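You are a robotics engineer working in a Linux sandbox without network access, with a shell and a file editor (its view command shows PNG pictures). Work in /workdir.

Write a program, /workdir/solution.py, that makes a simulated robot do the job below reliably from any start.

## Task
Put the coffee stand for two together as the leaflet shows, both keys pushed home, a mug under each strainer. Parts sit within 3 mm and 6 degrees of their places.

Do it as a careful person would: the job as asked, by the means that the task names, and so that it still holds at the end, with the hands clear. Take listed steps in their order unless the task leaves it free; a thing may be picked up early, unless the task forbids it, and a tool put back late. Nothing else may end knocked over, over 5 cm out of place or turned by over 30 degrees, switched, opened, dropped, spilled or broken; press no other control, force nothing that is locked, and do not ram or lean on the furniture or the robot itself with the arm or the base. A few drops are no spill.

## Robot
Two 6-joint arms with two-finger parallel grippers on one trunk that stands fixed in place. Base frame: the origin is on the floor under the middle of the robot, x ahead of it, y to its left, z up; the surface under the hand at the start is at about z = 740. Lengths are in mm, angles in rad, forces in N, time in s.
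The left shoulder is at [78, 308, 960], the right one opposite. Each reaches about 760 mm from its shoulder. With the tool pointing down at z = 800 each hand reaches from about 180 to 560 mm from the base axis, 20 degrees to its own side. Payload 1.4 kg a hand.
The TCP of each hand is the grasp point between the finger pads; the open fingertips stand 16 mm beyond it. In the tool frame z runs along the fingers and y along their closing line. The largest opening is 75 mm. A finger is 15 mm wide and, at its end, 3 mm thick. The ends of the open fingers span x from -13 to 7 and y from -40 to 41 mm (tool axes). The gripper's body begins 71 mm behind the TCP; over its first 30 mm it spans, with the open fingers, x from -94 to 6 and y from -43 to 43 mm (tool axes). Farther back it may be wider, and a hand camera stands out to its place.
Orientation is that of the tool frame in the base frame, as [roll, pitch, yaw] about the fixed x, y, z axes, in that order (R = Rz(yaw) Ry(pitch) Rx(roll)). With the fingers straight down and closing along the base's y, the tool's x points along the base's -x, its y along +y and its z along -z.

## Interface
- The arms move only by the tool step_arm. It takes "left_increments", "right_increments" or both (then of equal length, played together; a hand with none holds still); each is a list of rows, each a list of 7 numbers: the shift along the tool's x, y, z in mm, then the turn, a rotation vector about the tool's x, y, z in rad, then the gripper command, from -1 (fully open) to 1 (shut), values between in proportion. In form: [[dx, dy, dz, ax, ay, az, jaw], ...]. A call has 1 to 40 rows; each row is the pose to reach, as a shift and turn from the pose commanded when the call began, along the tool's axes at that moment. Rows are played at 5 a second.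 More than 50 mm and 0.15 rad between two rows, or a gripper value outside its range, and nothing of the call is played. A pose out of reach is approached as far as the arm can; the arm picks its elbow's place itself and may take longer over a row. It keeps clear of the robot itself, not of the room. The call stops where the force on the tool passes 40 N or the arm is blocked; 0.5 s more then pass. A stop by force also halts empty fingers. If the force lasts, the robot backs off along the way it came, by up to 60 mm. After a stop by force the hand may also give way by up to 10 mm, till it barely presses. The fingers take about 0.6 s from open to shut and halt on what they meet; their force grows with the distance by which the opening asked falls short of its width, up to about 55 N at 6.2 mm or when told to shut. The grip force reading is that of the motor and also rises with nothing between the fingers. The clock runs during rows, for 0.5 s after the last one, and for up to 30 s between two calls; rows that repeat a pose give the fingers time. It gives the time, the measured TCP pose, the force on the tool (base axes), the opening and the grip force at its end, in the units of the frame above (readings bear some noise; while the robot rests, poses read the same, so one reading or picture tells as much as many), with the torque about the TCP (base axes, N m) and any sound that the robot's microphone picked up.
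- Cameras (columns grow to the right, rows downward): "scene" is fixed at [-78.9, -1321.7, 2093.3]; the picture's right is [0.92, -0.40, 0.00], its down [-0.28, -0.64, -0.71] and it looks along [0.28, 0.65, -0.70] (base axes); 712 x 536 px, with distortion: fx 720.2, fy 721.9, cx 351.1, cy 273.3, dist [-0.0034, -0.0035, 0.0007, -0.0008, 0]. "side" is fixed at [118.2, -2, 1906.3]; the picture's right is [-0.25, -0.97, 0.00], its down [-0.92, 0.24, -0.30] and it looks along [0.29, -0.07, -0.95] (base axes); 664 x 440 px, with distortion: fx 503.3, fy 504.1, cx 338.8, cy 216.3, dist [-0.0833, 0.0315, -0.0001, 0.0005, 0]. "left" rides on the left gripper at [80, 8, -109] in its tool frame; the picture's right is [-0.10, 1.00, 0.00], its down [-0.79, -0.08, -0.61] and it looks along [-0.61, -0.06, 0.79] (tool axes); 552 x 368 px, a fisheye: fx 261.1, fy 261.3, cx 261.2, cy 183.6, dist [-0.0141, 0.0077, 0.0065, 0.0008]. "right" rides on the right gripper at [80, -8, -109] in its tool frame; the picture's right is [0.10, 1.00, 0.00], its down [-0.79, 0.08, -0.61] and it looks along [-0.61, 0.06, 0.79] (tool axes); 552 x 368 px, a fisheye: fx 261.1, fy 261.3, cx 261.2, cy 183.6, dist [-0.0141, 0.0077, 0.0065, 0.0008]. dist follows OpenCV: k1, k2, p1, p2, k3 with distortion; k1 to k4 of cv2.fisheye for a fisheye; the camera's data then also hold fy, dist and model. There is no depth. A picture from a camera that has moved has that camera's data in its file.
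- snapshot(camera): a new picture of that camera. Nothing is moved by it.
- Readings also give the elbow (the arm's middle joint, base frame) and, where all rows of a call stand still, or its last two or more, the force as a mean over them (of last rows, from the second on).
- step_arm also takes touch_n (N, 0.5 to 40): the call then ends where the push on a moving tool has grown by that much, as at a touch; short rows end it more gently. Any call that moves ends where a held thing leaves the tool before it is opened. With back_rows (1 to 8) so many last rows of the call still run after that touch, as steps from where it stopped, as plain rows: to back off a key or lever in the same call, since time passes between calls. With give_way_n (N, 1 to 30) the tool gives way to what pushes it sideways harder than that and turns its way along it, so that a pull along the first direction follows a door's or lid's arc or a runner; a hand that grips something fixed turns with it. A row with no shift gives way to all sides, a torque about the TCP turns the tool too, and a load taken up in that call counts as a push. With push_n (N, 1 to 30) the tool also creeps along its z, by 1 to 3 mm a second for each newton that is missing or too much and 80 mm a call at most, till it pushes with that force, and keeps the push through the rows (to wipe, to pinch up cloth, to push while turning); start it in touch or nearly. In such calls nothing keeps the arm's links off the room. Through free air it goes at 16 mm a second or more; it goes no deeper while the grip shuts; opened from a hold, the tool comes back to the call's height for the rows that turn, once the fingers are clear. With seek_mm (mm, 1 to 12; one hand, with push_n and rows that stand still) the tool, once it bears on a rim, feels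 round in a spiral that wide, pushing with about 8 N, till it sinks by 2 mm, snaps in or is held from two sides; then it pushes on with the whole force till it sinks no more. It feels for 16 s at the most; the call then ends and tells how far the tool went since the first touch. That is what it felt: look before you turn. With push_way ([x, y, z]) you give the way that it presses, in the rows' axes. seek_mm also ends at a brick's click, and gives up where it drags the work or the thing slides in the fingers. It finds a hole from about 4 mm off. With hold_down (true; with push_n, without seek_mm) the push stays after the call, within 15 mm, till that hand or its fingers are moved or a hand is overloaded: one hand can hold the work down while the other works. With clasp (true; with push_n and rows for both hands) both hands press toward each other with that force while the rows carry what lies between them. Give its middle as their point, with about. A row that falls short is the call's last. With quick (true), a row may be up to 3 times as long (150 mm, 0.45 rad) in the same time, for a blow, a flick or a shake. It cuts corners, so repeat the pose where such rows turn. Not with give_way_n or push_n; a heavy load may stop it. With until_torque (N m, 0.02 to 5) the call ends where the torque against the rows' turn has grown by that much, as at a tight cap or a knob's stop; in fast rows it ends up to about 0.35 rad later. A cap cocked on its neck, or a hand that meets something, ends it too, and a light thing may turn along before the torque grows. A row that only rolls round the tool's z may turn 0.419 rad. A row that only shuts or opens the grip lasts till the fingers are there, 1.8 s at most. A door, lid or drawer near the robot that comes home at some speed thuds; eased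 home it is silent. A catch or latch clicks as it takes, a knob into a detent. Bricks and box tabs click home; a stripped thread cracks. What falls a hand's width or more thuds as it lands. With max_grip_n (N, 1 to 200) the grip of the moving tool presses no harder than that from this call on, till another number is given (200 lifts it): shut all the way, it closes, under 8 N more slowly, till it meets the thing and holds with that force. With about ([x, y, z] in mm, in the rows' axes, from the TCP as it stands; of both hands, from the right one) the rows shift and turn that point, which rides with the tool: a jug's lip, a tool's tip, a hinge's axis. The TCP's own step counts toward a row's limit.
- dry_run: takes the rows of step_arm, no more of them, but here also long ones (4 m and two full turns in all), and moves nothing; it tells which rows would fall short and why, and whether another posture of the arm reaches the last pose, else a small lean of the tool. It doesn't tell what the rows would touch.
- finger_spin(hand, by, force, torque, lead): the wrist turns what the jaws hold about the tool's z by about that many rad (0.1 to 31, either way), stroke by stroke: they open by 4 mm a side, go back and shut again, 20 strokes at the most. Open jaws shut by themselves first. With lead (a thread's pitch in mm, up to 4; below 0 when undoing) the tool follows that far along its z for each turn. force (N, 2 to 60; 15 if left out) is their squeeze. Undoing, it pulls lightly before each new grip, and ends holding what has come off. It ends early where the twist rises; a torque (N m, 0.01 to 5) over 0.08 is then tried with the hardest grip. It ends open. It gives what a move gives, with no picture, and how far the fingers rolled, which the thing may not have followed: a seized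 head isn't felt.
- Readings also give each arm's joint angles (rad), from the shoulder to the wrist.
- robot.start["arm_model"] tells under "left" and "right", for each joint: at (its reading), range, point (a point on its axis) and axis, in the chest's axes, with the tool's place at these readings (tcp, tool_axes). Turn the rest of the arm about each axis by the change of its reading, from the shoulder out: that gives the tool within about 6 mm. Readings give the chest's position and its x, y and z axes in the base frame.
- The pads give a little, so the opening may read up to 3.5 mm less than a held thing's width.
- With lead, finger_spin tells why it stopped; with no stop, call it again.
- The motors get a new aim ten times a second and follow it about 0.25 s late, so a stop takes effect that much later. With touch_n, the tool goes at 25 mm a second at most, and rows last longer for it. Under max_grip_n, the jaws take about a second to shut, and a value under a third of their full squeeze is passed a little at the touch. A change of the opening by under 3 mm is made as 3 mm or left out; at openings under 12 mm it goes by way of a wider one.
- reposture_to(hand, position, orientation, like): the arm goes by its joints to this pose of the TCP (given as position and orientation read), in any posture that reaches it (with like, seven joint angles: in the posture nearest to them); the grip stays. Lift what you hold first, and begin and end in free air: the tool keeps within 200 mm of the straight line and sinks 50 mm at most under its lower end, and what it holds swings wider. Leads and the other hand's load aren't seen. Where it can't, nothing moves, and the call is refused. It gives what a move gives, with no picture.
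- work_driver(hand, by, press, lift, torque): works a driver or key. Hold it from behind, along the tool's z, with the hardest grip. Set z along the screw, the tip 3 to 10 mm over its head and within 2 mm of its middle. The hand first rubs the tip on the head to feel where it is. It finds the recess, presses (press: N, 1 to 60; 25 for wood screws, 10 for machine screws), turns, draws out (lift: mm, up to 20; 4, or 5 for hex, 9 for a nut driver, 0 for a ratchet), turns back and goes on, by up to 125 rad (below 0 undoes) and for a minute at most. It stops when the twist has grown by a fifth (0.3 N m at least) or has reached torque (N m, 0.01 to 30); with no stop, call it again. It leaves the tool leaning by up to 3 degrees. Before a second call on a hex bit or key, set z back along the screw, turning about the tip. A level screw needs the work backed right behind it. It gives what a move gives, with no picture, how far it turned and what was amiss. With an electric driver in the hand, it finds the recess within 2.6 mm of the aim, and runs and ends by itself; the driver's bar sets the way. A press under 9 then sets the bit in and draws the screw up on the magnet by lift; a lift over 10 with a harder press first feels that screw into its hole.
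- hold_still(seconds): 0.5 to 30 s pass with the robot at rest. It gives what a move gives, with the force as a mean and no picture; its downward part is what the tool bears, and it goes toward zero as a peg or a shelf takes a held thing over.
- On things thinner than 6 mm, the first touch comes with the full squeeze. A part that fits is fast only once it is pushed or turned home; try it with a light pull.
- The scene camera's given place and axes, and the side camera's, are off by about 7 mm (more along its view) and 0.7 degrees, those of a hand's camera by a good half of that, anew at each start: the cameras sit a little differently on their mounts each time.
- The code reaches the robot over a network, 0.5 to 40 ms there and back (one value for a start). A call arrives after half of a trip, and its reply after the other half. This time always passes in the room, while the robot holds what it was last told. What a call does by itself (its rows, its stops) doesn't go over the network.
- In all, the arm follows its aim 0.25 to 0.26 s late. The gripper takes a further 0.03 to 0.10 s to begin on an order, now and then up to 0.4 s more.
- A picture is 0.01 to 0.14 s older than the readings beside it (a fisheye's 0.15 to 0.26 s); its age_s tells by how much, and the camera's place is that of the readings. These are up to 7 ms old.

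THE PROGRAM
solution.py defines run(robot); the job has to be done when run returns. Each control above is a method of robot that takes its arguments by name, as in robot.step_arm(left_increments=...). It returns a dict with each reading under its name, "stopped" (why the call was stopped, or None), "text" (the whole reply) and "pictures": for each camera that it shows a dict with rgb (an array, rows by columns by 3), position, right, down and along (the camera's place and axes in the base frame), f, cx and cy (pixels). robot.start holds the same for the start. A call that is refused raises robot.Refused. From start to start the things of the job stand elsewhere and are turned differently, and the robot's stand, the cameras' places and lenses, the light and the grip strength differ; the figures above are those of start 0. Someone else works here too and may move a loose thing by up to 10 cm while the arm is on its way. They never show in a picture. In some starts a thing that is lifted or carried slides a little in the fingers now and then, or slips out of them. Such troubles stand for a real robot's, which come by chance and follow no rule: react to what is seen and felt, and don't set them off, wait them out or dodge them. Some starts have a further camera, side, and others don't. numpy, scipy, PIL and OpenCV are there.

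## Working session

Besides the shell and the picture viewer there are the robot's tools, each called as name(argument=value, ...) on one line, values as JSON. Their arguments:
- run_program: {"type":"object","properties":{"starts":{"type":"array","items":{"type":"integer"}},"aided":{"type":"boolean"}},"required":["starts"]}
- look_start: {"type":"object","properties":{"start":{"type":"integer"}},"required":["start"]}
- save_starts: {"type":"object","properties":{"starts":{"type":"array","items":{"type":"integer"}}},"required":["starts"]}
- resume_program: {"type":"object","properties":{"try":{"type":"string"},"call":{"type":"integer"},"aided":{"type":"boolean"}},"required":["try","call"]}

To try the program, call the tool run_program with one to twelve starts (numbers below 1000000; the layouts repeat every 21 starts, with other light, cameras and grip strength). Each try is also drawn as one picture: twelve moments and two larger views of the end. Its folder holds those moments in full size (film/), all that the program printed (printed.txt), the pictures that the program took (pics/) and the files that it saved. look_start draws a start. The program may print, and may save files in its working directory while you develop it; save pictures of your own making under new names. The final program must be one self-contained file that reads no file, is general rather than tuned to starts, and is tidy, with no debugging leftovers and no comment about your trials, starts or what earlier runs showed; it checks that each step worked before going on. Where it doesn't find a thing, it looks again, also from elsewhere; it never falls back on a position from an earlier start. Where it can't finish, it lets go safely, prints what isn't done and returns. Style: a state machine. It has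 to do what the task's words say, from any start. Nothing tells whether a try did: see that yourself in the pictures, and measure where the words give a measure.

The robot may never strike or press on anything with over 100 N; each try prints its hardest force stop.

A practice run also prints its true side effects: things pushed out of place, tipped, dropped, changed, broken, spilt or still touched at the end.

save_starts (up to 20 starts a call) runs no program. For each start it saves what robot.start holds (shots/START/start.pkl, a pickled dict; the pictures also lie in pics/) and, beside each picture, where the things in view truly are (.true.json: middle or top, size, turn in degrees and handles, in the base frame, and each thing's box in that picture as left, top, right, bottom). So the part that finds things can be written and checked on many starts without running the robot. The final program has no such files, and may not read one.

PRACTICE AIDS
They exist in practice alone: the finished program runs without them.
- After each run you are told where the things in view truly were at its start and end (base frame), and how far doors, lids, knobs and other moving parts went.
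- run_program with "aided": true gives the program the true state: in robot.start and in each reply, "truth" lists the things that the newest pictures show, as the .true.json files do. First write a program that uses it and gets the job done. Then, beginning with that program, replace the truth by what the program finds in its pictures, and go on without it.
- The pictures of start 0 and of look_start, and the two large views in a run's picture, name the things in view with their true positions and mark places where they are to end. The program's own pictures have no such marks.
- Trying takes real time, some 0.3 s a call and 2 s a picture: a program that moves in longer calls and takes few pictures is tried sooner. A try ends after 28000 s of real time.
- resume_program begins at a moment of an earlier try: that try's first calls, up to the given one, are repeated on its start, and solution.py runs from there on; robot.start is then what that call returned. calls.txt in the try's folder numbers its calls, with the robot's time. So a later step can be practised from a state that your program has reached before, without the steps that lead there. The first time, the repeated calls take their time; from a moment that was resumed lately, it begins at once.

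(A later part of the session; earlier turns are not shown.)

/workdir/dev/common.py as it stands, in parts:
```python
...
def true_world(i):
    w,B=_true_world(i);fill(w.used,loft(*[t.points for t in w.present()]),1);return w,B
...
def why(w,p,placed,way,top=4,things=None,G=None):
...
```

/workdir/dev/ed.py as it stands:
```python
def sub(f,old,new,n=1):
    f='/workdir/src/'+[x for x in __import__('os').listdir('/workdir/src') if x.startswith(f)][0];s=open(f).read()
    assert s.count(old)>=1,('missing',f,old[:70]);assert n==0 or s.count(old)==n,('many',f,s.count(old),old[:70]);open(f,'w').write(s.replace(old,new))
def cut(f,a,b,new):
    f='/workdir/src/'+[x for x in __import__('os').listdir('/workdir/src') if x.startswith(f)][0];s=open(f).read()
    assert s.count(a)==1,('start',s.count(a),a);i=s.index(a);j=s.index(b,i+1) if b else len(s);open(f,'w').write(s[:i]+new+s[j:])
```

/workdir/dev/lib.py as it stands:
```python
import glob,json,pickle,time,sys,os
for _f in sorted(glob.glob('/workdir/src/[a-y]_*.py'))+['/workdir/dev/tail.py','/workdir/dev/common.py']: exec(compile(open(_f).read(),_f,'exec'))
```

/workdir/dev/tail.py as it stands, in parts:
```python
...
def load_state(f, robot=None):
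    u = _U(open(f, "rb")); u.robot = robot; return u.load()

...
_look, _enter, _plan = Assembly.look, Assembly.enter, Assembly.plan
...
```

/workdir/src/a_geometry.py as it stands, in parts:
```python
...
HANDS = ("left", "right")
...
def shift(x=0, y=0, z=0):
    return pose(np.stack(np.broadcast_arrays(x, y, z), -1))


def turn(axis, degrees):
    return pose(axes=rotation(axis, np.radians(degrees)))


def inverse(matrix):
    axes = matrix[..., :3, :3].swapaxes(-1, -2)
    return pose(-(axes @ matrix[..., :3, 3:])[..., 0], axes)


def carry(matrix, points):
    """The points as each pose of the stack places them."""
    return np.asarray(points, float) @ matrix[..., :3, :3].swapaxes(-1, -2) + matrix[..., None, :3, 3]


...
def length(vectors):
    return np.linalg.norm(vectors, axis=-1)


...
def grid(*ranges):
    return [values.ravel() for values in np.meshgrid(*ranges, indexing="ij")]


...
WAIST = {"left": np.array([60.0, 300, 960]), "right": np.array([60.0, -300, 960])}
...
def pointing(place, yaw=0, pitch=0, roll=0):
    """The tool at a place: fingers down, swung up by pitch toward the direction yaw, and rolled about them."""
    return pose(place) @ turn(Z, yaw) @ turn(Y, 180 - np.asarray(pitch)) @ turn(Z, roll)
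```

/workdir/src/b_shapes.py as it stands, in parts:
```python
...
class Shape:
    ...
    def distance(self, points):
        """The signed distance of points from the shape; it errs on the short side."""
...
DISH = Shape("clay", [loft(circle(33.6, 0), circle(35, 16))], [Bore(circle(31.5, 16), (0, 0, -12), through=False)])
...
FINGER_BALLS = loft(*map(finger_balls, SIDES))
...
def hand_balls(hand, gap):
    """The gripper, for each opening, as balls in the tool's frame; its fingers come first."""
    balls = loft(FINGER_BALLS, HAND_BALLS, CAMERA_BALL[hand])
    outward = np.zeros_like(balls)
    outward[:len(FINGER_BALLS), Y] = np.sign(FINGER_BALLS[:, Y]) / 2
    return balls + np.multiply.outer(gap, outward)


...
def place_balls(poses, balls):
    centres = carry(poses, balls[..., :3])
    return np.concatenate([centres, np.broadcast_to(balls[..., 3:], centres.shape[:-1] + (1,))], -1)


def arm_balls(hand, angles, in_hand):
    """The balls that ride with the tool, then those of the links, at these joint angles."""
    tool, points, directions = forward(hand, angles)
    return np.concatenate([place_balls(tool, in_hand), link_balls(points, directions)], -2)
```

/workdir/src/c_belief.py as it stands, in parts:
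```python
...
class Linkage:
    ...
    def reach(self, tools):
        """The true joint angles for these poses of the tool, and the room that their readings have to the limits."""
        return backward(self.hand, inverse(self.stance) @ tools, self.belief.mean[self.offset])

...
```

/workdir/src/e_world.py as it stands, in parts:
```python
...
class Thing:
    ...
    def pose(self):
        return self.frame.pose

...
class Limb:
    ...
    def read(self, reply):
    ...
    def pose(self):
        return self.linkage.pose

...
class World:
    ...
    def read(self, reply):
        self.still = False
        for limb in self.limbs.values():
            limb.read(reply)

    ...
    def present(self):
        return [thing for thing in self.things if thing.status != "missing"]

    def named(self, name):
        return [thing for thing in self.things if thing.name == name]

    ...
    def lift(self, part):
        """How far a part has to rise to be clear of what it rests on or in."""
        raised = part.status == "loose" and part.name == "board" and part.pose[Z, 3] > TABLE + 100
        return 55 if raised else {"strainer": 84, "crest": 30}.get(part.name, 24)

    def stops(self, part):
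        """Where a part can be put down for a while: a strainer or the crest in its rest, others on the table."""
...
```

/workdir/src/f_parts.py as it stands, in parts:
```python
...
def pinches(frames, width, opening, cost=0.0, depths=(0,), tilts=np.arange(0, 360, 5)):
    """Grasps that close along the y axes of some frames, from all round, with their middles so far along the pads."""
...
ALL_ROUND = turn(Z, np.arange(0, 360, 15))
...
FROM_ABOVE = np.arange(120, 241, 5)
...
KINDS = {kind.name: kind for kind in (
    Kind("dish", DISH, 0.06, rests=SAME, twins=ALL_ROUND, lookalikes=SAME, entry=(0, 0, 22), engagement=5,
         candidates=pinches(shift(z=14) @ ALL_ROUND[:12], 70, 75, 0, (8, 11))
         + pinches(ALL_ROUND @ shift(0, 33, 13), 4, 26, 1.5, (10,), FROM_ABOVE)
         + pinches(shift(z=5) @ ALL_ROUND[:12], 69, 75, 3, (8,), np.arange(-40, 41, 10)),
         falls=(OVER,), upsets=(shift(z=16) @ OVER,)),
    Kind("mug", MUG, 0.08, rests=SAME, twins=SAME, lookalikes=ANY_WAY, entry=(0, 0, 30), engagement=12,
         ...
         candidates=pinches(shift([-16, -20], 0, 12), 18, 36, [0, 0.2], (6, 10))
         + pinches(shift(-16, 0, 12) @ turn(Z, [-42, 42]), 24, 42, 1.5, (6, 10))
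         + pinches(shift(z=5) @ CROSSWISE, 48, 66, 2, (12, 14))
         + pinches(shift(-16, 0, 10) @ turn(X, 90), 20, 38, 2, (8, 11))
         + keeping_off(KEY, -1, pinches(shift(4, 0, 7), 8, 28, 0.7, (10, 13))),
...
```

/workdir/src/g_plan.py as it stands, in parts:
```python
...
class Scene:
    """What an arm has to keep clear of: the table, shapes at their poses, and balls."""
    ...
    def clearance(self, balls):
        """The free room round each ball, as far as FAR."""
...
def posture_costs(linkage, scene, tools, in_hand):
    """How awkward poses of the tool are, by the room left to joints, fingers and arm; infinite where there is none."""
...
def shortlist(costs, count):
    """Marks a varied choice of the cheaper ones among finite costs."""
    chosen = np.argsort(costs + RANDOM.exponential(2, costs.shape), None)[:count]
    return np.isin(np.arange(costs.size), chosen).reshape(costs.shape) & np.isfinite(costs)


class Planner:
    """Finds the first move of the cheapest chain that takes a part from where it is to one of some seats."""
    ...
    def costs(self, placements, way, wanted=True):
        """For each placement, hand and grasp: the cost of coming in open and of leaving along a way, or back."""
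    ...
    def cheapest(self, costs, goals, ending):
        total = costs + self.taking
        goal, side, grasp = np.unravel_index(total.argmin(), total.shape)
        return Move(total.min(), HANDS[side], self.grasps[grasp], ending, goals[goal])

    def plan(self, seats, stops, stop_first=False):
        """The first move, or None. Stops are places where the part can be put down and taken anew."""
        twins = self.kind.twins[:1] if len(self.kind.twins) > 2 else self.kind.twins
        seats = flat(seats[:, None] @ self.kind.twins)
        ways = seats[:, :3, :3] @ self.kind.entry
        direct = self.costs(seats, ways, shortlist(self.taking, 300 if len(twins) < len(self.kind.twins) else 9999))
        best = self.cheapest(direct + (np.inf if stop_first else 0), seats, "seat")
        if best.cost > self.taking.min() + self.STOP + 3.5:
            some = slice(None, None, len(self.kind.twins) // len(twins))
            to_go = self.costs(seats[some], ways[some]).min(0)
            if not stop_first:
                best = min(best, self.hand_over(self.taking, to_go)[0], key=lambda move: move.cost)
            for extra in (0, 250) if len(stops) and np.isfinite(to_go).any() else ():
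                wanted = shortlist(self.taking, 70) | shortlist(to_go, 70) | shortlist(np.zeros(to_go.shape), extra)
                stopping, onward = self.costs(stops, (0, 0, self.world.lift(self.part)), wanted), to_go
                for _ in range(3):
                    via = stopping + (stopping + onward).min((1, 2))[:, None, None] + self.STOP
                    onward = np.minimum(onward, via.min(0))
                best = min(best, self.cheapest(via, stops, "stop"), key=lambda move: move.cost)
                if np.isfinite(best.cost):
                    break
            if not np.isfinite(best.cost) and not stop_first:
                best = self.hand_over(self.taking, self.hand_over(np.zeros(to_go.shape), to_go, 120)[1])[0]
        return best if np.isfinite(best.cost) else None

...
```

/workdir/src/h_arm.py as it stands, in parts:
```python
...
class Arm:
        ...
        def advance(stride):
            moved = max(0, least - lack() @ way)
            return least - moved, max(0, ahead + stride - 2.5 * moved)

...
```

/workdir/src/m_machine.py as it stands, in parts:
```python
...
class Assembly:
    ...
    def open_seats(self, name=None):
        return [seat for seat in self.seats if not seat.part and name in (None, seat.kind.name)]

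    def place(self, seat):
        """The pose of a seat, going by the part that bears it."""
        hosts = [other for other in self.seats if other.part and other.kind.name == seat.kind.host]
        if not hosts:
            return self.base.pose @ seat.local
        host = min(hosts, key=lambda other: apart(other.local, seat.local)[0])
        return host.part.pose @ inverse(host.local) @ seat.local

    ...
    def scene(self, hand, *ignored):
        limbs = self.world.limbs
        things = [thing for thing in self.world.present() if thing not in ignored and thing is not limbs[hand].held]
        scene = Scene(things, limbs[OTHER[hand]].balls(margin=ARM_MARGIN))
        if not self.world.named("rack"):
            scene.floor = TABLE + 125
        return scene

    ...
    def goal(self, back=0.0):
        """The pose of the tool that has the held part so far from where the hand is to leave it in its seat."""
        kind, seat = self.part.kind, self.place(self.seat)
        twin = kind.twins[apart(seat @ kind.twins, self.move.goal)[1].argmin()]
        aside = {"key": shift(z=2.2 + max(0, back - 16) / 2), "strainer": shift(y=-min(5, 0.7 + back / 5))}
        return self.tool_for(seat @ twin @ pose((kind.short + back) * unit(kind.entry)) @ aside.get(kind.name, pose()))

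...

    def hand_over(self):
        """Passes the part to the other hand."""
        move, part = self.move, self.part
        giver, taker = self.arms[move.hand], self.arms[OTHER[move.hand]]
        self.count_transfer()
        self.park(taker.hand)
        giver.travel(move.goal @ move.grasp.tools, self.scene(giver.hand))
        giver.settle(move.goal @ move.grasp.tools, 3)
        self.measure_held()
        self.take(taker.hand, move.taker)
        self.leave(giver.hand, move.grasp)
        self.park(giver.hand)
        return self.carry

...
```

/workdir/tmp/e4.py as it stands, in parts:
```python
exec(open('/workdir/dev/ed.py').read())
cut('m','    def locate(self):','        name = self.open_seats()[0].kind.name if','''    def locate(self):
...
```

View /workdir/tmp/b.png

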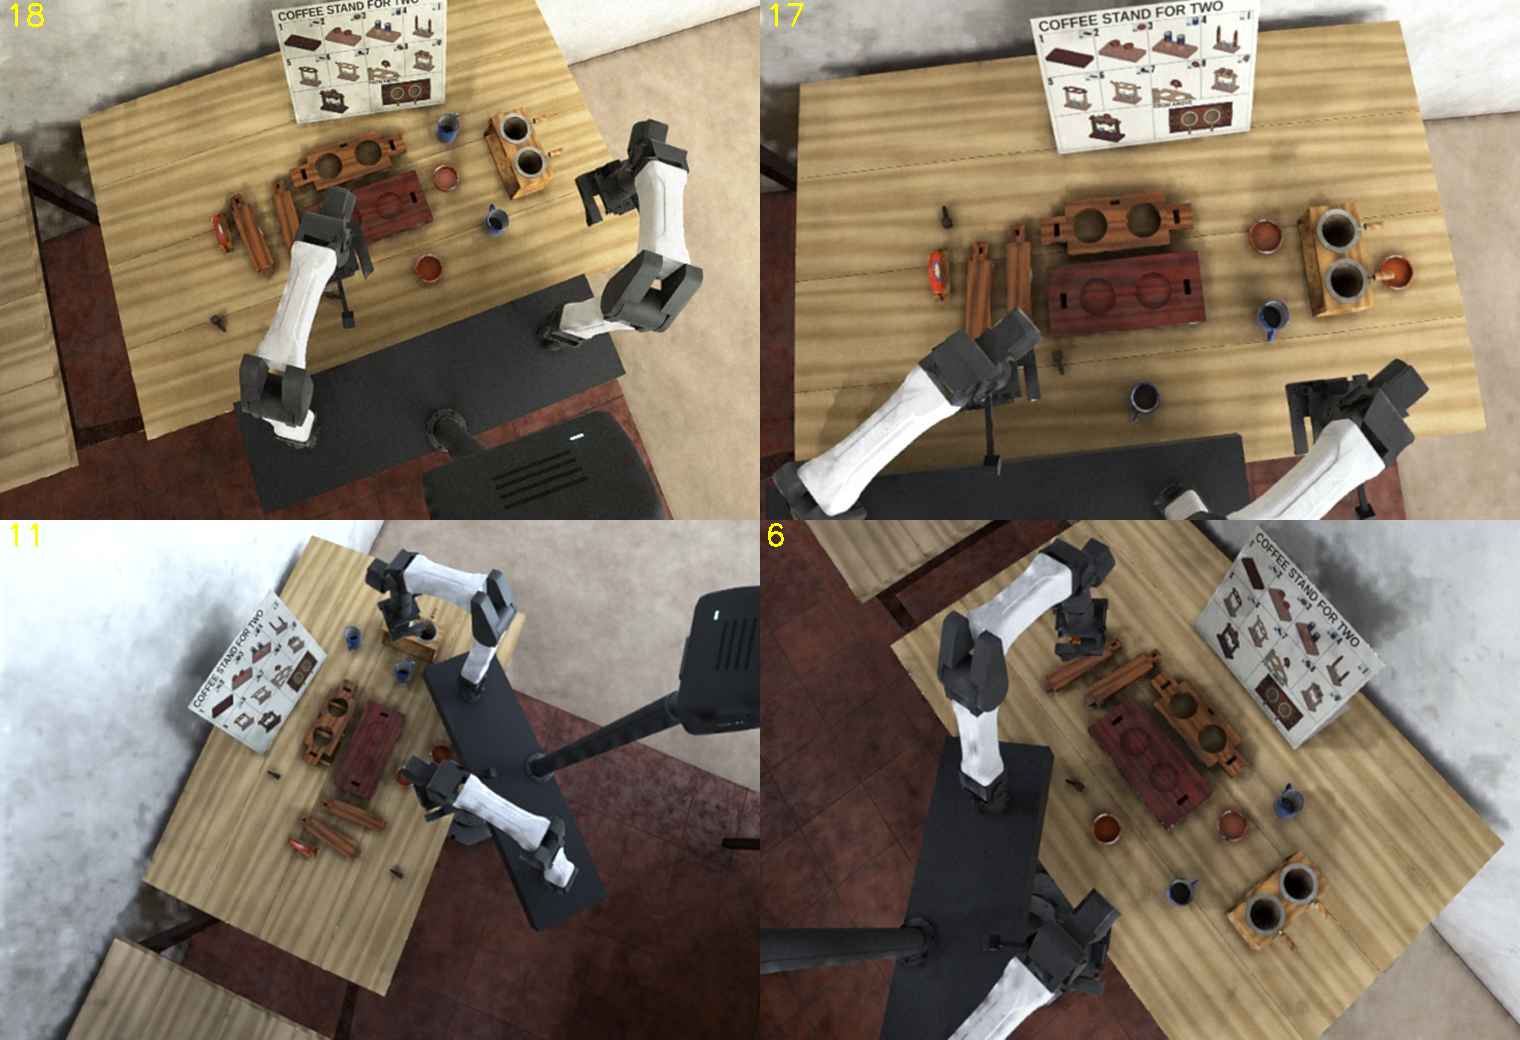

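```bash
cd /workdir; cat tmp/d1.txt | tail -1; cat > tmp/t1.py <<'E'
exec(open('/workdir/dev/lib.py').read())
import glob
f=sorted(glob.glob('/workdir/runs/018_start18/ck/04[56]*_choose.pkl'))[-1];print(f)
m,st=load_state(f);w=m.world
for t in w.things: t.__dict__.setdefault('dropped',False)
p=w.named('board')[0]
sc=Scene([t for t in w.present() if t is not p]);sc.leeway=1;pl=Planner(w,p,sc);stops=w.stops(p);goals=np.array([m.place(s) for s in m.open_seats('board')])
sc.shapes+=[(s.kind.shape,m.place(s)) for s in m.open_seats('post')]
tg=pl.costs(goals,goals[:,:3,:3]@p.kind.entry)[0];print('to go',np.isfinite(tg).sum(1),tg.min(),len(pl.grasps))
t0=time.time();S=pl.costs(stops,(0,0,24));print(time.time()-t0)
a=(S+pl.taking).min((1,2));b=(S+tg).min((1,2));c=S.min((1,2))
print('put',np.isfinite(a).sum(),'on',np.isfinite(b).sum(),'any',np.isfinite(c).sum())
mid=stops[:,:3,3];yaw=np.degrees(np.arctan2(stops[:,1,0],stops[:,0,0]))
for i in np.argsort(mid[:,1])[::4]: print(mid[i,:2].round(),round(yaw[i]),a[i].round(1),b[i].round(1),c[i].round(1))
for t in w.present(): print(t.name,t.pose[:3,3].round(),end='; ')
E
export OMP_NUM_THREADS=1; python3 tmp/t1.py; cat dev/t_why.py; python3 dev/t_why.py 17:dish:take 11:key:take 2>&1 | cut -c1-170
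```

```text
11 25s 375c 94l  dish:r70(3) dish:r70(2) mug:r56(2) mug:r56(2) post:r50(8) set_down post:r50(3) post:l50(10) hand_over board:r40(4) key:l18(8) set_down key:r18(3) drive [choose: no way to bring a key to its place] recover [choose: no way to bring a key to its place] give_up | ['Not done: key, crest, strainer, strainer']
/workdir/runs/018_start18/ck/0465_choose.pkl
to go [48 41] 0.8067394 1040
3.6625614166259766
put 0 on 53 any 131
[ 396. -292.] 22 inf inf 1.9
[ 432. -280.] -164 inf 7.6 1.8
[ 492. -274.] 175 inf 8.4 1.7
[ 432. -268.] 167 inf inf 1.6
[ 492. -268.] -8 inf inf 1.7
[ 474. -262.] -176 inf 7.8 1.8
[ 390. -256.] 165 inf inf 1.7
[ 534. -256.] 170 inf inf 1.7
[ 408. -250.] 159 inf inf 1.6
[ 462. -250.] 158 inf inf 1.7
[ 306. -244.] -91 inf 9.9 1.6
[ 366. -244.] 152 inf inf 1.7
[ 312. -238.] -82 inf 8.4 1.6
[ 312. -226.] 79 inf inf 1.6
[ 360. -220.] 142 inf inf 1.9
[ 318. -214.] 93 inf inf 1.7
[ 366. -202.] -63 inf 9.9 2.4
[ 312. -196.] 94 inf inf 1.7
[ 318. -178.] -78 inf 7.7 1.7
[ 306. -172.] -100 inf 7.9 1.6
[ 324. -166.] 111 inf inf 1.7
[ 336. -160.] -87 inf 7.8 1.8
[ 288. -148.] 95 inf inf 1.6
[ 330. -136.] 89 inf inf 1.8
[ 318. -124.] -96 inf 7.9 1.7
[ 324. -112.] 86 inf inf 1.7
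[ 306. -112.] -104 inf 7.6 1.6
[288. -94.] -103 inf 9.4 1.6
[300. -94.] -88 inf 9.9 1.6
[324. -88.] 106 inf inf 1.6
[324. -76.] 84 inf inf 1.6
[282. -64.] -72 inf 8.2 1.7
[330. -58.] -89 inf 8.0 1.6
base [498.   3. 740.]; leaflet [772. -97. 740.]; board [655.   8. 752.]; post [434. 207. 749.]; post [434. 296. 749.]; mug [498.  59. 773.]; mug [498. -53. 773.]; crest [579. 383. 744.]; dish [497.  59. 768.]; dish [499. -53. 768.]; key [328. 149. 740.]; key [356. 453. 740.]; strainer [ 564. -421.  767.]; strainer [ 469. -422.  766.]; battens [498.   3. 740.]; rack [ 517. -422.  740.]; holder [579. 384. 740.]; exec(open('/workdir/dev/lib.py').read())
np.set_printoptions(precision=2,suppress=True,linewidth=200)
for a in sys.argv[1:]:
    i,name,what=a.split(':');w,B=true_world(int(i));seats=advance(w,B,name);print('==',a,'base',B[:2,3])
    for p,s in zip(w.named(name),seats):
        if what=='take': print(' at',p.pose[:3,3].round(),'yaw',np.degrees(np.arctan2(p.pose[1,0],p.pose[0,0])).round());why(w,p,p.pose,(0,0,w.lift(p)),2)
        else:
            for t in p.kind.twins[:2]: g=s@t@pose(p.kind.short*unit(p.kind.entry));print(' seat',g[:3,3].round());why(w,p,g,g[:3,:3]@p.kind.entry,2)
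== 17:dish:take base [ 445. -250.]
 at [ 428. -815.  740.] yaw 35.0
    left no IK, best room -6.69 [-6.69 -6.63 -6.66]
    right 192 w70 tcp [-3.  5. 19.] z [ 0.58 -0.27 -0.77] J [-58.  75.  40.  30.  21. -27.] room 0.20 clear -8.2 (0.4, 0) palm rack
    right 192 w70 tcp [-4.  7. 21.] z [ 0.58 -0.27 -0.77] J [-59.  75.  41.  29.  21. -27.] room 0.22 clear -9.0 (0, 0) palm rack
 at [ 532. -552.  740.] yaw 26.0
    left no IK, best room -3.42 [-3.42 -3.34 -3.39]
    right 427 w70 tcp [-1. -1. 25.] z [ 0.  0. -1.] J [ -24.   71.   41.   67.    0. -110.] room 0.14 clear 7.3 (0, 0) fing14 table
    right 427 w70 tcp [-0. -0. 25.] z [-0.03 -0.08 -1.  ] J [-22.  77.  31.  72.  -5. -93.] room 0.06 clear 6.9 (0, 0) fing14 table
== 11:key:take base [ 421. -279.]
 at [492. 124. 740.] yaw -50.0
    left 275 w18 tcp [-22.   0.  22.] z [ 0. -0. -1.] J [-23.  61.  63.  56.  -0.  27.] room 0.50 clear 4.3 (0, 0) fing14 table
    left 275 w24 tcp [-17.   1.  22.] z [-0. -0. -1.] J [-26.  56.  72.  52.  -0.  66.] room 0.57 clear 4.3 (0, 0) fing14 table
    right 123 w24 tcp [-11.  -5.  19.] z [ 0.02  0.57 -0.82] J [ 41.  77.  34.  43.  25. -41.] room 0.11 clear 1.2 (0, 0) fing14 table
    right 123 w24 tcp [-10.  -5.  19.] z [ 0.02  0.64 -0.77] J [ 40.  71.  48.  31.  28. -40.] room 0.36 clear 1.0 (0, 0) fing14 table
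 at [ 760. -332.  740.] yaw -50.0
    left no IK, best room -2.65 [-2.65 -2.57 -2.62]
    right 95 w24 tcp [-22.  -6.  17.] z [ 0.76 -0.11 -0.64] J [-0. 81. 36. 14. -6.  5.] room 0.16 clear -17.9 (0, 0) upper board
    right 95 w24 tcp [-20.  -4.  15.] z [ 0.76 -0.11 -0.64] J [-1. 83. 32. 15. -6.  5.] room 0.11 clear -22.0 (0, 0) upper board
```

```bash
cd /workdir; cat > tmp/t2.py <<'E'
exec(open('/workdir/dev/lib.py').read())
np.set_printoptions(precision=2,suppress=True,linewidth=200)
w,B=true_world(17);p=min(w.named('dish'),key=lambda t:t.pose[1,3])
for t in w.present():
    if t.name in('rack','strainer'): print(t.name,t.pose[:3,3].round(),np.degrees(np.arctan2(t.pose[1,0],t.pose[0,0])).round())
sc=Scene([t for t in w.present() if t is not p]);sc.leeway=1;L=w.limbs['right'].linkage
for lean in (-30,-20,-10,0,10,20,30):
  for sw in (-30,-15,0,15,30):
    G=pinches(turn(Z,np.arange(0,360,7.5))@shift(0,33,13)@turn(X,lean)@turn(Z,sw),4,20,1.5,(10,),FROM_ABOVE)
    T=p.pose@G.tools;c=posture_costs(L,sc,T,hand_balls('right',G.openings));c2=posture_costs(L,sc,shift(z=24)@T,hand_balls('right',G.widths));c=np.maximum(c,c2)
    if np.isfinite(c).any(): i=c.argmin();print(lean,sw,np.isfinite(c).sum(),c.min().round(1),T[i,:3,3].round(),T[i,:3,2],np.degrees(L.reach(T[i])[0]).round())
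w,B=true_world(11);seats=advance(w,B,'post');p=max(w.named('key'),key=lambda t:t.pose[0,3]);why(w,p,p.pose,(0,0,24),3)
sc=Scene([t for t in w.present() if t is not p]);sc.leeway=1;pl=Planner(w,p,sc);print(np.isfinite(pl.taking).sum(1))
E
export OMP_NUM_THREADS=1; python3 tmp/t2.py | cut -c1-170
```

```text
strainer [ 412. -677.  767.] 0.0
strainer [ 508. -677.  767.] 0.0
rack [ 460. -677.  740.] 0.0
-30 -30 24 2.6 [ 394. -799.  762.] [ 0.52 -0.16 -0.84] [-67.  75.  46.  37.  24.  82.]
-30 -15 18 2.7 [ 397. -794.  762.] [ 0.42 -0.27 -0.87] [-64.  69.  56.  29.  15.  77.]
-30 0 14 2.9 [ 401. -788.  762.] [ 0.57 -0.12 -0.81] [-66.  77.  42.  39.  28.  72.]
-30 15 18 2.8 [ 415. -781.  761.] [ 0.66 -0.1  -0.75] [-66.  75.  52.  28.  34.  84.]
-30 30 17 2.7 [ 422. -779.  762.] [ 0.45 -0.18 -0.88] [-62.  73.  46.  37.  18.  80.]
-20 -30 23 1.6 [ 398. -792.  762.] [ 0.56 -0.08 -0.82] [-67.  75.  47.  38.  29.  95.]
-20 -15 22 1.8 [ 404. -787.  762.] [ 0.64 -0.07 -0.77] [-67.  75.  50.  33.  34.  94.]
-20 0 18 2.0 [ 409. -784.  762.] [ 0.52 -0.08 -0.85] [-65.  77.  41.  43.  26.  87.]
-20 15 14 2.0 [ 420. -781.  762.] [ 0.63 -0.05 -0.78] [-66.  77.  47.  35.  33.  94.]
-20 30 20 2.0 [ 429. -781.  762.] [ 0.56 -0.06 -0.83] [-64.  79.  39.  42.  28.  95.]
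-10 -30 23 1.4 [ 401. -790.  762.] [ 0.59  0.   -0.81] [-67.  80.  39.  46.  33. 102.]
-10 -15 21 1.4 [ 408. -785.  762.] [ 0.62 -0.   -0.78] [-67.  78.  44.  41.  35. 103.]
-10 0 29 1.6 [ 416. -782.  762.] [ 0.59 -0.01 -0.81] [-66.  77.  44.  41.  32. 104.]
-10 15 24 1.6 [ 424. -782.  762.] [ 0.62  0.   -0.78] [-65.  79.  41.  41.  34. 104.]
-10 30 27 1.9 [ 391. -822.  760.] [ 0.57 -0.32 -0.76] [-62.  72.  47.  25.  21. -13.]
0 -30 12 1.7 [ 405. -788.  762.] [ 0.57  0.05 -0.82] [-67.  82.  34.  52.  33. 112.]
0 -15 13 1.7 [ 411. -842.  759.] [ 0.6  -0.38 -0.71] [-61.  75.  43.  20.  20. -21.]
0 0 16 1.5 [ 403. -838.  759.] [ 0.6  -0.38 -0.71] [-61.  73.  49.  18.  20. -21.]
0 15 16 1.5 [ 399. -837.  759.] [ 0.64 -0.3  -0.71] [-62.  75.  44.  23.  25. -28.]
0 30 17 1.6 [ 394. -830.  759.] [ 0.64 -0.3  -0.71] [-63.  71.  50.  20.  26. -29.]
10 -30 8 2.4 [ 424. -844.  759.] [ 0.59 -0.4  -0.7 ] [-59.  75.  44.  18.  17. -30.]
10 -15 11 2.5 [ 419. -845.  759.] [ 0.67 -0.33 -0.66] [-61.  75.  46.  16.  25. -37.]
10 0 10 2.5 [ 411. -843.  759.] [ 0.64 -0.33 -0.7 ] [-61.  74.  46.  19.  23. -39.]
10 15 14 2.5 [ 406. -843.  759.] [ 0.71 -0.24 -0.67] [-63.  76.  43.  22.  31. -46.]
10 30 13 2.4 [ 399. -838.  759.] [ 0.68 -0.22 -0.7 ] [-63.  75.  42.  26.  30. -47.]
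20 -15 2 3.3 [ 435. -843.  762.] [ 0.6  -0.23 -0.77] [-65.  87.  27.  35.  26. 112.]
20 0 3 3.0 [ 426. -845.  762.] [ 0.6  -0.23 -0.77] [-66.  86.  29.  35.  27. 110.]
20 15 5 3.2 [ 418. -845.  762.] [ 0.59 -0.21 -0.78] [-67.  87.  27.  37.  27. 108.]
20 30 6 3.6 [ 406. -840.  762.] [ 0.57 -0.25 -0.79] [-67.  76.  49.  25.  25. 115.]
30 -30 7 3.1 [ 446. -836.  761.] [ 0.57 -0.29 -0.77] [-63.  81.  38.  27.  22. 108.]
30 -15 10 3.2 [ 439. -840.  761.] [ 0.55 -0.33 -0.77] [-63.  79.  43.  23.  20. 105.]
30 0 8 3.2 [ 432. -843.  762.] [ 0.44 -0.38 -0.81] [-62.  77.  44.  26.  12. 103.]
30 15 17 3.1 [ 426. -843.  762.] [ 0.23 -0.44 -0.87] [-59.  78.  37.  36.  -1. 104.]
30 30 16 2.5 [ 413. -841.  762.] [ 0.22 -0.4  -0.89] [-60.  76.  40.  37.  -0. 109.]
    left no IK, best room -2.65 [-2.65 -2.57 -2.62]
    right 95 w24 tcp [-22.  -6.  17.] z [ 0.76 -0.11 -0.64] J [-0. 81. 36. 14. -6.  5.] room 0.16 clear -19.7 (0, 0) cam board
    right 95 w24 tcp [-20.  -4.  15.] z [ 0.76 -0.11 -0.64] J [-1. 83. 32. 15. -6.  5.] room 0.11 clear -22.0 (0, 0) cam board
    right 95 w24 tcp [-23.  -6.  17.] z [ 0.81 -0.11 -0.57] J [-0. 76. 50. -0. -6.  4.] room 0.42 clear -22.3 (0, 0) cam battens
[0 0]
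```

```bash
cd /workdir; cat > tmp/t2.py <<'E'
exec(open('/workdir/dev/lib.py').read())
np.set_printoptions(precision=2,suppress=True,linewidth=200)
G=KINDS['dish'].grasps;g=G[G.widths==4];print(len(g),np.unique(np.degrees(np.arccos(-g.tools[:,2,2])).round()*np.sign(g.tools[:,2,0]+1e-6),return_counts=True))
w,B=true_world(11);p=max(w.named('key'),key=lambda t:t.pose[0,3]);L=w.limbs['right'].linkage
for t in w.present(): print(t.name,t.pose[:3,3].round(),end='; ')
print()
yaw,pitch,roll=grid(np.arange(-50,51,5),np.arange(30,75,3),np.arange(-120,121,7.5))
head=carry(p.pose,[[-15,0,12]])[0];T=pointing(head,yaw,pitch,roll)@shift(1.5,0,-8);A,R=L.reach(T)
for nm,skip in (('all',()),('no board',('board',))):
    sc=Scene([t for t in w.present() if t is not p and t.name not in skip+('leaflet',)])
    ok=np.flatnonzero(R>0.02);Bs=place_balls(L.stance,arm_balls('right',A[ok],hand_balls('right',32.)));C=sc.clearance(Bs);f,r=C[:,:len(FINGER_BALLS)].min(1),C[:,len(FINGER_BALLS):].min(1)
    s=np.minimum(f*3,r);print(nm,len(ok))
    for j in np.argsort(-s)[:8]: i=ok[j];print('  ',yaw[i],pitch[i],roll[i],'room %.2f'%R[i],'f %.1f r %.1f'%(f[j],r[j]),'closing in key',(inverse(p.pose)@T[i])[:3,1],np.degrees(A[i]).round())
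E
export OMP_NUM_THREADS=1; python3 tmp/t2.py | cut -c1-400; sed -n '/^def forward/,$p' src/a_geometry.py; python3 - <<'E'
import cv2,glob
im=cv2.imread(glob.glob('/workdir/shots/11/pics/*scene.png')[0]);cv2.imwrite('/workdir/tmp/b.png',cv2.resize(im,None,fx=1.8,fy=1.8,interpolation=cv2.INTER_CUBIC))
E
```

```text
240 (array([-5.,  0.,  5., 10., 15.]), array([48, 48, 48, 48, 48]))
mug [ 212. -483.  740.]; mug [ 329. -670.  740.]; dish [ 202. -174.  740.]; dish [ 343. -150.  740.]; crest [750. -71. 744.]; base [ 421. -279.  740.]; post [466. -25. 749.]; post [582.  24. 749.]; strainer [  96. -557.  767.]; strainer [ 164. -625.  767.]; board [ 512. -420.  752.]; key [492. 124. 740.]; key [ 760. -332.  740.]; battens [ 421. -279.  740.]; leaflet [ 619. -477.  740.]; rack [ 130
all 4162
   -20 51 0.0 room 0.06 f 0.9 r 4.0 closing in key [-0.5   0.87  0.  ] [  2.  86.  27.  19. -17.  14.]
   -20 51 7.5 room 0.09 f -0.8 r 4.4 closing in key [-0.42  0.9   0.1 ] [  1.  84.  31.  17. -16.  21.]
   -15 51 7.5 room 0.15 f -0.8 r 3.0 closing in key [-0.5   0.86  0.1 ] [  0.  82.  35.  13. -12.  17.]
   -20 51 -7.5 room 0.02 f -0.8 r -2.5 closing in key [-0.57  0.82 -0.1 ] [  2.  88.  22.  21. -17.   7.]
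   -20 54 -7.5 room 0.17 f -0.9 r -2.2 closing in key [-0.56  0.82 -0.11] [  2.  82.  37.  10. -18.   6.]
   -25 54 -7.5 room 0.07 f -0.9 r -1.9 closing in key [-0.49  0.87 -0.11] [  3.  85.  29.  15. -23.  10.]
   -25 54 0.0 room 0.12 f 1.0 r -3.3 closing in key [-0.42  0.91  0.  ] [  3.  84.  33.  13. -22.  17.]
   -15 54 0.0 room 0.27 f 1.0 r -3.3 closing in key [-0.57  0.82  0.  ] [  1.  79.  43.   6. -13.  10.]
no board 4162
   -20 51 0.0 room 0.06 f 0.9 r 4.7 closing in key [-0.5   0.87  0.  ] [  2.  86.  27.  19. -17.  14.]
   15 51 0.0 room 0.08 f 0.9 r 4.7 closing in key [-0.91  0.42  0.  ] [ -5.  84.  29.  17.  15. -13.]
   10 51 0.0 room 0.14 f 0.9 r 2.7 closing in key [-0.87  0.5   0.  ] [-4. 82. 34. 14. 11. -9.]
   0 48 0.0 room 0.02 f 0.9 r 1.1 closing in key [-0.77  0.64  0.  ] [-2. 87. 22. 23.  1. -1.]
   -5 48 0.0 room 0.02 f 0.9 r 1.1 closing in key [-0.71  0.71  0.  ] [-1. 87. 22. 23. -3.  3.]
   -5 48 7.5 room 0.03 f -0.8 r 0.9 closing in key [-0.64  0.76  0.1 ] [-2. 86. 24. 22. -2. 10.]
   5 48 -7.5 room 0.03 f -0.8 r 2.4 closing in key [-0.86  0.5  -0.1 ] [ -2.  87.  23.  23.   5. -12.]
   0 48 -7.5 room 0.03 f -0.8 r 2.4 closing in key [-0.82  0.57 -0.1 ] [-1. 86. 24. 22.  1. -8.]
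def forward(hand, angles):
    """The tool's pose at these joint angles, and a point on each joint's axis with that axis."""
    waist, shoulder, elbow, pitch, yaw, roll = np.moveaxis(angles, -1, 0)
    plane = rotation(Z, waist)
    at_shoulder = WAIST[hand] + SHOULDER * plane[..., X]
    at_elbow = at_shoulder + UPPER_ARM * (plane @ rotation(Y, shoulder))[..., Z]
    at_pitch = at_elbow + plane @ rotation(Y, shoulder + elbow - np.pi / 2) @ FOREARM
    link = plane @ rotation(Y, shoulder + elbow + pitch - np.pi / 2)
    at_wrist = at_pitch + WRIST_LINK * link[..., X]
    axes = link @ rotation(Z, yaw) @ rotation(X, roll) @ FLANGE
    points = [np.broadcast_to(WAIST[hand], at_wrist.shape), at_shoulder, at_elbow, at_pitch, at_wrist, at_wrist]
    directions = [plane[..., Z], plane[..., Y], plane[..., Y], plane[..., Y], link[..., Z], axes[..., Z]]
    return pose(at_wrist + axes @ WRIST_TO_TCP, axes), np.stack(points, -2), np.stack(directions, -2)


def backward(hand, tools, offset=0):
    """The joint angles for these tool poses, and the room left to the nearest limit (below 0: out of reach)."""
    wrist = tools[..., :3, 3] - tools[..., :3, :3] @ WRIST_TO_TCP - WAIST[hand]
    waist = np.arctan2(wrist[..., Y], wrist[..., X])
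    axes = rotation(Z, -waist) @ tools[..., :3, :3] @ FLANGE.T
    slope = np.arctan2(-axes[..., 2, 0], axes[..., 0, 0])
    yaw, roll = np.arcsin(axes[..., 1, 0].clip(-1, 1)), np.arctan2(-axes[..., 1, 2], axes[..., 1, 1])
    out = length(wrist[..., :2]) - SHOULDER - WRIST_LINK * np.cos(slope)
    up = wrist[..., Z] + WRIST_LINK * np.sin(slope)
    span, forearm = np.hypot(out, up), length(FOREARM)
    bend = np.arccos(((span ** 2 - UPPER_ARM ** 2 - forearm ** 2) / (2 * UPPER_ARM * forearm)).clip(-1, 1))
    shoulder = np.arctan2(out, up) - np.arctan2(forearm * np.sin(bend), UPPER_ARM + forearm * np.cos(bend))
    elbow = bend + np.arctan2(FOREARM[Z], FOREARM[X])
    angles = np.stack([waist, shoulder, elbow, slope - shoulder - elbow + np.pi / 2, yaw, roll], -1)
    room = np.minimum(angles - offset - LOWEST, HIGHEST - angles + offset)
    room[..., 2] = np.minimum(room[..., 2], (UPPER_ARM + forearm - span) / 60)
    return angles, room.min(-1)


def gravity_torques(points, directions, tool, load):
    """The torque, in N m, that the links and a load (kg, place) put on each joint."""
    masses = [(1.3, (points[1] + points[2]) / 2, 2), (1.0, (points[2] + points[3]) / 2, 3), (0.45, points[3], 3),
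              (0.4, points[4], 4), (0.7, carry(tool, [[-40, 0, -110]])[0], 6), (*load, 6)]
    torques = np.zeros(6)
    for mass, place, joints in masses:
        torques[:joints] += (np.cross(place - points, [0, 0, -9.81e-3 * mass]) * directions).sum(1)[:joints]
    return torques


def pointing(place, yaw=0, pitch=0, roll=0):
    """The tool at a place: fingers down, swung up by pitch toward the direction yaw, and rolled about them."""
    return pose(place) @ turn(Z, yaw) @ turn(Y, 180 - np.asarray(pitch)) @ turn(Z, roll)
```

```bash
cd /workdir; cat > tmp/e5.py <<'E'
exec(open('/workdir/dev/ed.py').read())
sub('f','4, 26, 1.5, (10,), FROM_ABOVE)\n         + pinches(shift(z=5)','4, 26, 1.5, (10, 13), FROM_ABOVE)\n         + pinches(shift(z=5)')
sub('f','''         + pinches(shift(-16, 0, 12) @ turn(Z, [-42, 42]), 24, 42, 1.5, (6, 10))
''','''         + pinches(shift(-16, 0, 12) @ turn(Z, [-42, 42]), 24, 42, 1.5, (6, 10))
         + pinches(shift(-15, 0, 15) @ turn(Z, [-56, -30, 30, 56]), 24, 40, 2.5, (11,), FROM_ABOVE)
''')
cut('g','''        if best.cost > self.taking.min() + self.STOP + 3.5:''','''    def hand_over(self''','''        if best.cost <= self.taking.min() + self.STOP + 3.5:
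            return best if np.isfinite(best.cost) else None
        some = slice(None, None, len(self.kind.twins) // len(twins))
        to_go = self.costs(seats[some], ways[some]).min(0)
        moves = [] if stop_first else [best, self.hand_over(self.taking, to_go)[0]]
        for extra in (0, 250):
            if extra:
                to_go = np.minimum(to_go, self.hand_over(np.zeros(to_go.shape), to_go, 120)[1])
            via = self.by_stops(stops, to_go, extra)
            moves += [self.cheapest(via, stops, "stop")] if len(stops) else []
            if extra:
                onward = np.minimum(via.min(0, initial=np.inf), np.inf if stop_first else to_go)
                moves.append(self.hand_over(self.taking, onward)[0])
            if any(np.isfinite(move.cost) for move in moves):
                return min(moves, key=lambda move: move.cost)
        return None

    def by_stops(self, stops, to_go, extra):
        """For each stop, hand and grasp: the cost of putting the part down there and going on, by more stops or not."""
        wanted = shortlist(self.taking, 70) | shortlist(to_go, 70) | shortlist(np.zeros(to_go.shape), extra)
        stopping = self.costs(stops, (0, 0, self.world.lift(self.part)), wanted)
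        for _ in range(3):
            via = stopping + (stopping + to_go).min((1, 2))[:, None, None] + self.STOP
            to_go = np.minimum(to_go, via.min(0, initial=np.inf))
        return via

''')
E
python3 tmp/e5.py; export OMP_NUM_THREADS=1; grep -n "PLAN\|STATE\|TROUB\|off grasp" runs/018_start20/log.txt | sed -n '/#741/,/#9[0-9][0-9]/p' | grep "PLAN\|TROUB" | cut -c1-170 ;(python3 dev/t_dry.py 11 > tmp/d1.txt 2>&1 &) ; python3 dev/t_dry.py 17 ; cat tmp/d1.txt; cat > tmp/t1.py <<'E'
exec(open('/workdir/dev/lib.py').read())
f=sorted(glob.glob('/workdir/runs/018_start18/ck/04[56]*_choose.pkl'))[-1]
m,st=load_state(f);w=m.world
for t in w.things: t.__dict__.setdefault('dropped',False)
for k in range(3): t0=time.time();mv=_plan(m,w.named('board')[0]);print(mv and (mv.cost,mv.ending,mv.goal[:3,3]),time.time()-t0)
E
python3 tmp/t1.py
```

```text
1052:PLAN key 2.8s left w18 tcp[-23.7   0.   16.8] z[ 0.66  0.   -0.75] > hand [ 385.1   -8.3 1077.8] cost 20.9
1088:PLAN key 1.8s right w48 tcp[ -0.4 -10.5  -1.8] z[0.   0.83 0.57] > hand [ 301.9 -119.2 1076.6] cost 10.9
1126:PLAN key 3.0s left w18 tcp[-25.1  -0.1  16.4] z[ 0.71 -0.   -0.7 ] > hand [ 303.7 -112.   990.9] cost 17.8
1164:PLAN key 1.6s right w8 tcp[17.7  0.  10.9] z[-1.    0.   -0.07] > hand [ 305.2 -114.8  993. ] cost 9.7
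1177:TROUBLE the key isn't where it was
1183:PLAN key 1.5s right w8 tcp[19.6 -0.1 12.3] z[-1.    0.   -0.08] > hand [ 309.   109.1 1075.8] cost 11.8
1223:PLAN key 2.6s left w18 tcp[-26.7   0.2  14.8] z[ 0.61 -0.   -0.79] > seat [497.5  46.4 962. ] cost 3.0
17 8s 39c 13l  dish:r70(3) [choose: no way to bring a dish to its place] recover [choose: no way to bring a dish to its place] give_up | ['Not done: dish, mug, mug, post, post, board, key, key, crest, strainer, strainer']
(np.float64(29.790231868916774), 'hand', array([ 386.66,  110.3 , 1077.86])) 3.8053345680236816
(np.float64(31.955928785504984), 'hand', array([ 383.85,   -0.38, 1074.17])) 2.4474124908447266
(np.float64(31.958166654117225), 'hand', array([383.59,  -0.06, 993.99])) 2.804403066635132
```

```bash
cd /workdir; cat tmp/d1.txt; cat > tmp/t2.py <<'E'
exec(open('/workdir/dev/lib.py').read())
np.set_printoptions(precision=2,suppress=True,linewidth=200)
tilt=np.arange(120,241,5)
for op in (26,18):
 for r,dep in ((33,10),(33,13),(32,12)):
  G=pinches(shift(0,r,13),4,op,1.5,(dep,),tilt)[::2];b=place_balls(G.tools,hand_balls('left',G.openings));room=DISH.distance(b[...,:3])-b[...,3]
  print(op,r,dep,room.min(1)[::2].round(1),FINGER_BALLS[room.argmin(1)[::4],:3].round().tolist())
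E
export OMP_NUM_THREADS=1; python3 tmp/t2.py | cut -c1-300
```

```text
26 33 10 [-0.8 -0.8 -0.5 -0.   0.7  1.7  2.8  2.2  1.7 -1.4 -2.6 -2.4 -3.2] [[5.0, -2.0, 14.0], [5.0, -2.0, 14.0], [5.0, -2.0, 14.0], [-5.0, -2.0, 14.0], [-5.0, -2.0, 14.0], [-21.0, -4.0, -7.0], [-18.0, -5.0, -18.0]]
26 33 13 [ 0.7  1.1  1.8  2.6  3.5  4.6  5.8  5.1  4.6  1.2 -3.6 -4.3 -3.7] [[5.0, -2.0, 14.0], [5.0, -2.0, 14.0], [5.0, -2.0, 14.0], [-5.0, -2.0, 14.0], [-5.0, -2.0, 14.0], [-21.0, -4.0, -7.0], [-21.0, -4.0, -7.0]]
26 32 12 [ 0.2  0.5  1.   1.7  2.6  3.6  4.8  4.1  3.6  0.3 -3.2 -3.2 -2.4] [[5.0, -2.0, 14.0], [5.0, -2.0, 14.0], [5.0, -2.0, 14.0], [-5.0, -2.0, 14.0], [-5.0, -2.0, 14.0], [-21.0, -4.0, -7.0], [-21.0, -4.0, -7.0]]
18 33 10 [-0.8 -0.8 -0.5 -0.   0.7  1.7  2.8  2.2  1.7 -1.4 -4.9 -4.7 -3.9] [[5.0, -2.0, 14.0], [5.0, -2.0, 14.0], [5.0, -2.0, 14.0], [-5.0, -2.0, 14.0], [-5.0, -2.0, 14.0], [-21.0, -4.0, -7.0], [-21.0, -4.0, -7.0]]
18 33 13 [-0.6  1.1  1.8  2.6  3.5  4.6  5.3  3.1  2.4  1.2 -3.6 -3.6 -3.8] [[3.0, -4.0, -7.0], [5.0, -2.0, 14.0], [5.0, -2.0, 14.0], [-14.0, -3.0, 2.0], [-14.0, -3.0, 2.0], [-21.0, -4.0, -7.0], [-21.0, -4.0, -7.0]]
18 32 12 [ 0.2  0.5  1.   1.7  2.6  3.6  4.8  4.   3.4  0.3 -4.3 -4.8 -4.6] [[5.0, -2.0, 14.0], [5.0, -2.0, 14.0], [5.0, -2.0, 14.0], [-5.0, -2.0, 14.0], [-14.0, -3.0, 2.0], [-21.0, -4.0, -7.0], [-21.0, -4.0, -7.0]]
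```

```bash
cd /workdir; cat > tmp/e6.py <<'E'
exec(open('/workdir/dev/ed.py').read())
sub('f','''         + pinches(ALL_ROUND @ shift(0, 33, 13), 4, 26, 1.5, (10, 13), FROM_ABOVE)
''','''         + pinches(ALL_ROUND @ shift(0, 33, 13), 4, 26, 1.5, (10,), FROM_ABOVE)
         + pinches(ALL_ROUND @ shift(0, 33, 14.3), 4, 24, 2.5, (13,), FROM_ABOVE)
''')
E
python3 tmp/e6.py; export OMP_NUM_THREADS=1; cat tmp/d1.txt; python3 dev/t_dry.py 17; cat tmp/d1.txt
```

```text
17 56s 664c 154l  dish:r70(3) dish:r4(8) mug:r56(2) mug:r56(2) post:l50(3) post:r50(8) set_down post:r50(3) board:r40(3) key:r18(3) drive key:l18(9) set_down key:r18(4) drive inspect crest:r8(10) hand_over strainer:r12(6) set_down strainer:r12(2) strainer:r12(6) set_down strainer:r12(2) inspect | 
11 50s 464c 117l  dish:r70(3) dish:r70(2) mug:r56(2) mug:r56(2) key:r24(16) set_down post:r50(8) set_down post:r50(3) post:l50(10) hand_over board:r40(4) key:r18(3) drive key:l18(8) set_down key:r18(3) drive inspect [choose: no way to bring a crest to its place] recover [choose: no way to bring a crest to its place] give_up | ['Not done: crest, strainer, strainer']
```

```bash
cd /workdir; cat > tmp/t2.py <<'E'
exec(open('/workdir/dev/lib.py').read())
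np.set_printoptions(precision=2,suppress=True,linewidth=200)
w,B=true_world(11);advance(w,B,'crest');p=w.named('crest')[0];print(p.pose)
why(w,p,p.pose,(0,0,30),2)
for h in HANDS:
  L=w.limbs[h].linkage;sc=Scene([t for t in w.present() if t is not p]);sc.leeway=1
  for off in (0,10,20,30,40,50,60):
    G=pinches(shift([0,-20,20,-32,32,-36,36],0,[57,50,50,34,34,30,30])[:,None]@turn(Z,[-off,off]),8,36,0,(7,11))
    T=p.pose@G.tools;R=L.reach(T)[1];c=np.maximum(posture_costs(L,sc,T,hand_balls(h,G.openings)),posture_costs(L,sc,shift(z=30)@T,hand_balls(h,G.openings)))
    i=c.argmin();print(h,off,R.max().round(2),np.isfinite(c).sum(),c.min().round(1),G.tools[i,:3,3].round(),T[i,:3,2],np.degrees(L.reach(T[i])[0]).round())
for i in range(20):
    w,B=true_world(i);print(i,[(t.name[:3],int(min(length(t.pose[:2,3]-W[:2]) for W in WAIST.values()))) for t in w.present() if t.kind and min(length(t.pose[:2,3]-W[:2]) for W in WAIST.values())>590],end=' ')
E
export OMP_NUM_THREADS=1; python3 tmp/t2.py | cut -c1-900
```

```text
[[  0.71   0.71   0.   750.  ]
 [ -0.71   0.71   0.   -71.  ]
 [  0.     0.     1.   744.  ]
 [  0.     0.     0.     1.  ]]
    left no IK, best room 0.04 [0.04 0.14 0.08]
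    right 46 w64 tcp [-12.  -4.  32.] z [ 0.94 -0.34 -0.  ] J [ 26. 100.  36. -47. -46.  90.] room 0.16 clear -27.5 (0, 0) fing-62 table
    right 46 w64 tcp [-13.  -5.  32.] z [ 0.94 -0.34 -0.  ] J [ 26. 100.  37. -47. -46.  90.] room 0.18 clear -27.5 (0, 0) fing-62 table
left 0 0.15 0 inf [ 2.  0. 50.] [0. 0. 1.] [ -27.  119.   14. -133.    0.  -18.]
left 10 0.28 0 inf [ 1. -0. 50.] [0. 0. 1.] [ -27.  119.   14. -133.    0.  -28.]
left 20 0.31 0 inf [ 1. -1. 50.] [0. 0. 1.] [ -26.  119.   14. -133.    0.  -39.]
left 30 0.23 0 inf [ 1. -1. 50.] [0. 0. 1.] [ -26.  119.   14. -133.    0.  -49.]
left 40 0.04 0 inf [ 1. -1. 50.] [0. 0. 1.] [ -26.  119.   14. -132.    0.  -59.]
left 50 -0.24 0 inf [ 1. -1. 50.] [0. 0. 1.] [ -25.  119.   14. -132.    0.  -70.]
left 60 -0.59 0 inf [ 1. -1. 50.] [0. 0. 1.] [ -25.  118.   14. -132.    0.  -80.]
right 0 -1.08 0 inf [ 2.  0. 50.] [0. 0. 1.] [  21.  121.   14. -134.    0.  -66.]
right 10 -0.56 0 inf [ 1. -0. 50.] [0. 0. 1.] [  22.  120.   14. -134.    0.  -77.]
right 20 -0.13 0 inf [ 1. -1. 50.] [0. 0. 1.] [  22.  120.   14. -134.    0.  -87.]
right 30 0.25 0 inf [ 1. -1. 50.] [0. 0. 1.] [  22.  120.   14. -134.    0.  -97.]
right 40 0.56 3 2.0 [-28.  -7.  53.] [ 0.9  -0.08 -0.42] [ 26.  81.  36.   2. -27.  14.]
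right 50 0.72 1 4.4 [-43.  -8.  34.] [ 0.86  0.08 -0.5 ] [ 25.  80.  40.   2. -17.  10.]
right 60 0.75 0 inf [ 1. -1. 50.] [0. 0. 1.] [  21.  119.   14. -133.    0. -126.]
0 [('mug', 590), ('dis', 595), ('boa', 640)] 1 [('mug', 599), ('boa', 613)] 2 [('boa', 661)] 3 [('mug', 651), ('dis', 664), ('boa', 622)] 4 [('mug', 628), ('key', 612)] 5 [('mug', 656), ('str', 595), ('boa', 610)] 6 [('mug', 667), ('str', 627), ('str', 679)] 7 [('mug', 626)] 8 [('dis', 601)] 9 [('mug', 595), ('boa', 606)] 10 [('dis', 664), ('boa', 640)] 11 [('cre', 727), ('key', 700)] 12 [('mug', 654), ('boa', 617), ('key', 590)] 13 [('dis', 617), ('boa', 614)] 14 [('boa', 617), ('key', 599)] 15 [('boa', 661)] 16 [('key', 624)] 17 [('dis', 632), ('key', 617)] 18 [('boa', 663)] 19 [('dis', 607), ('dis', 621), ('boa', 617)] 
```

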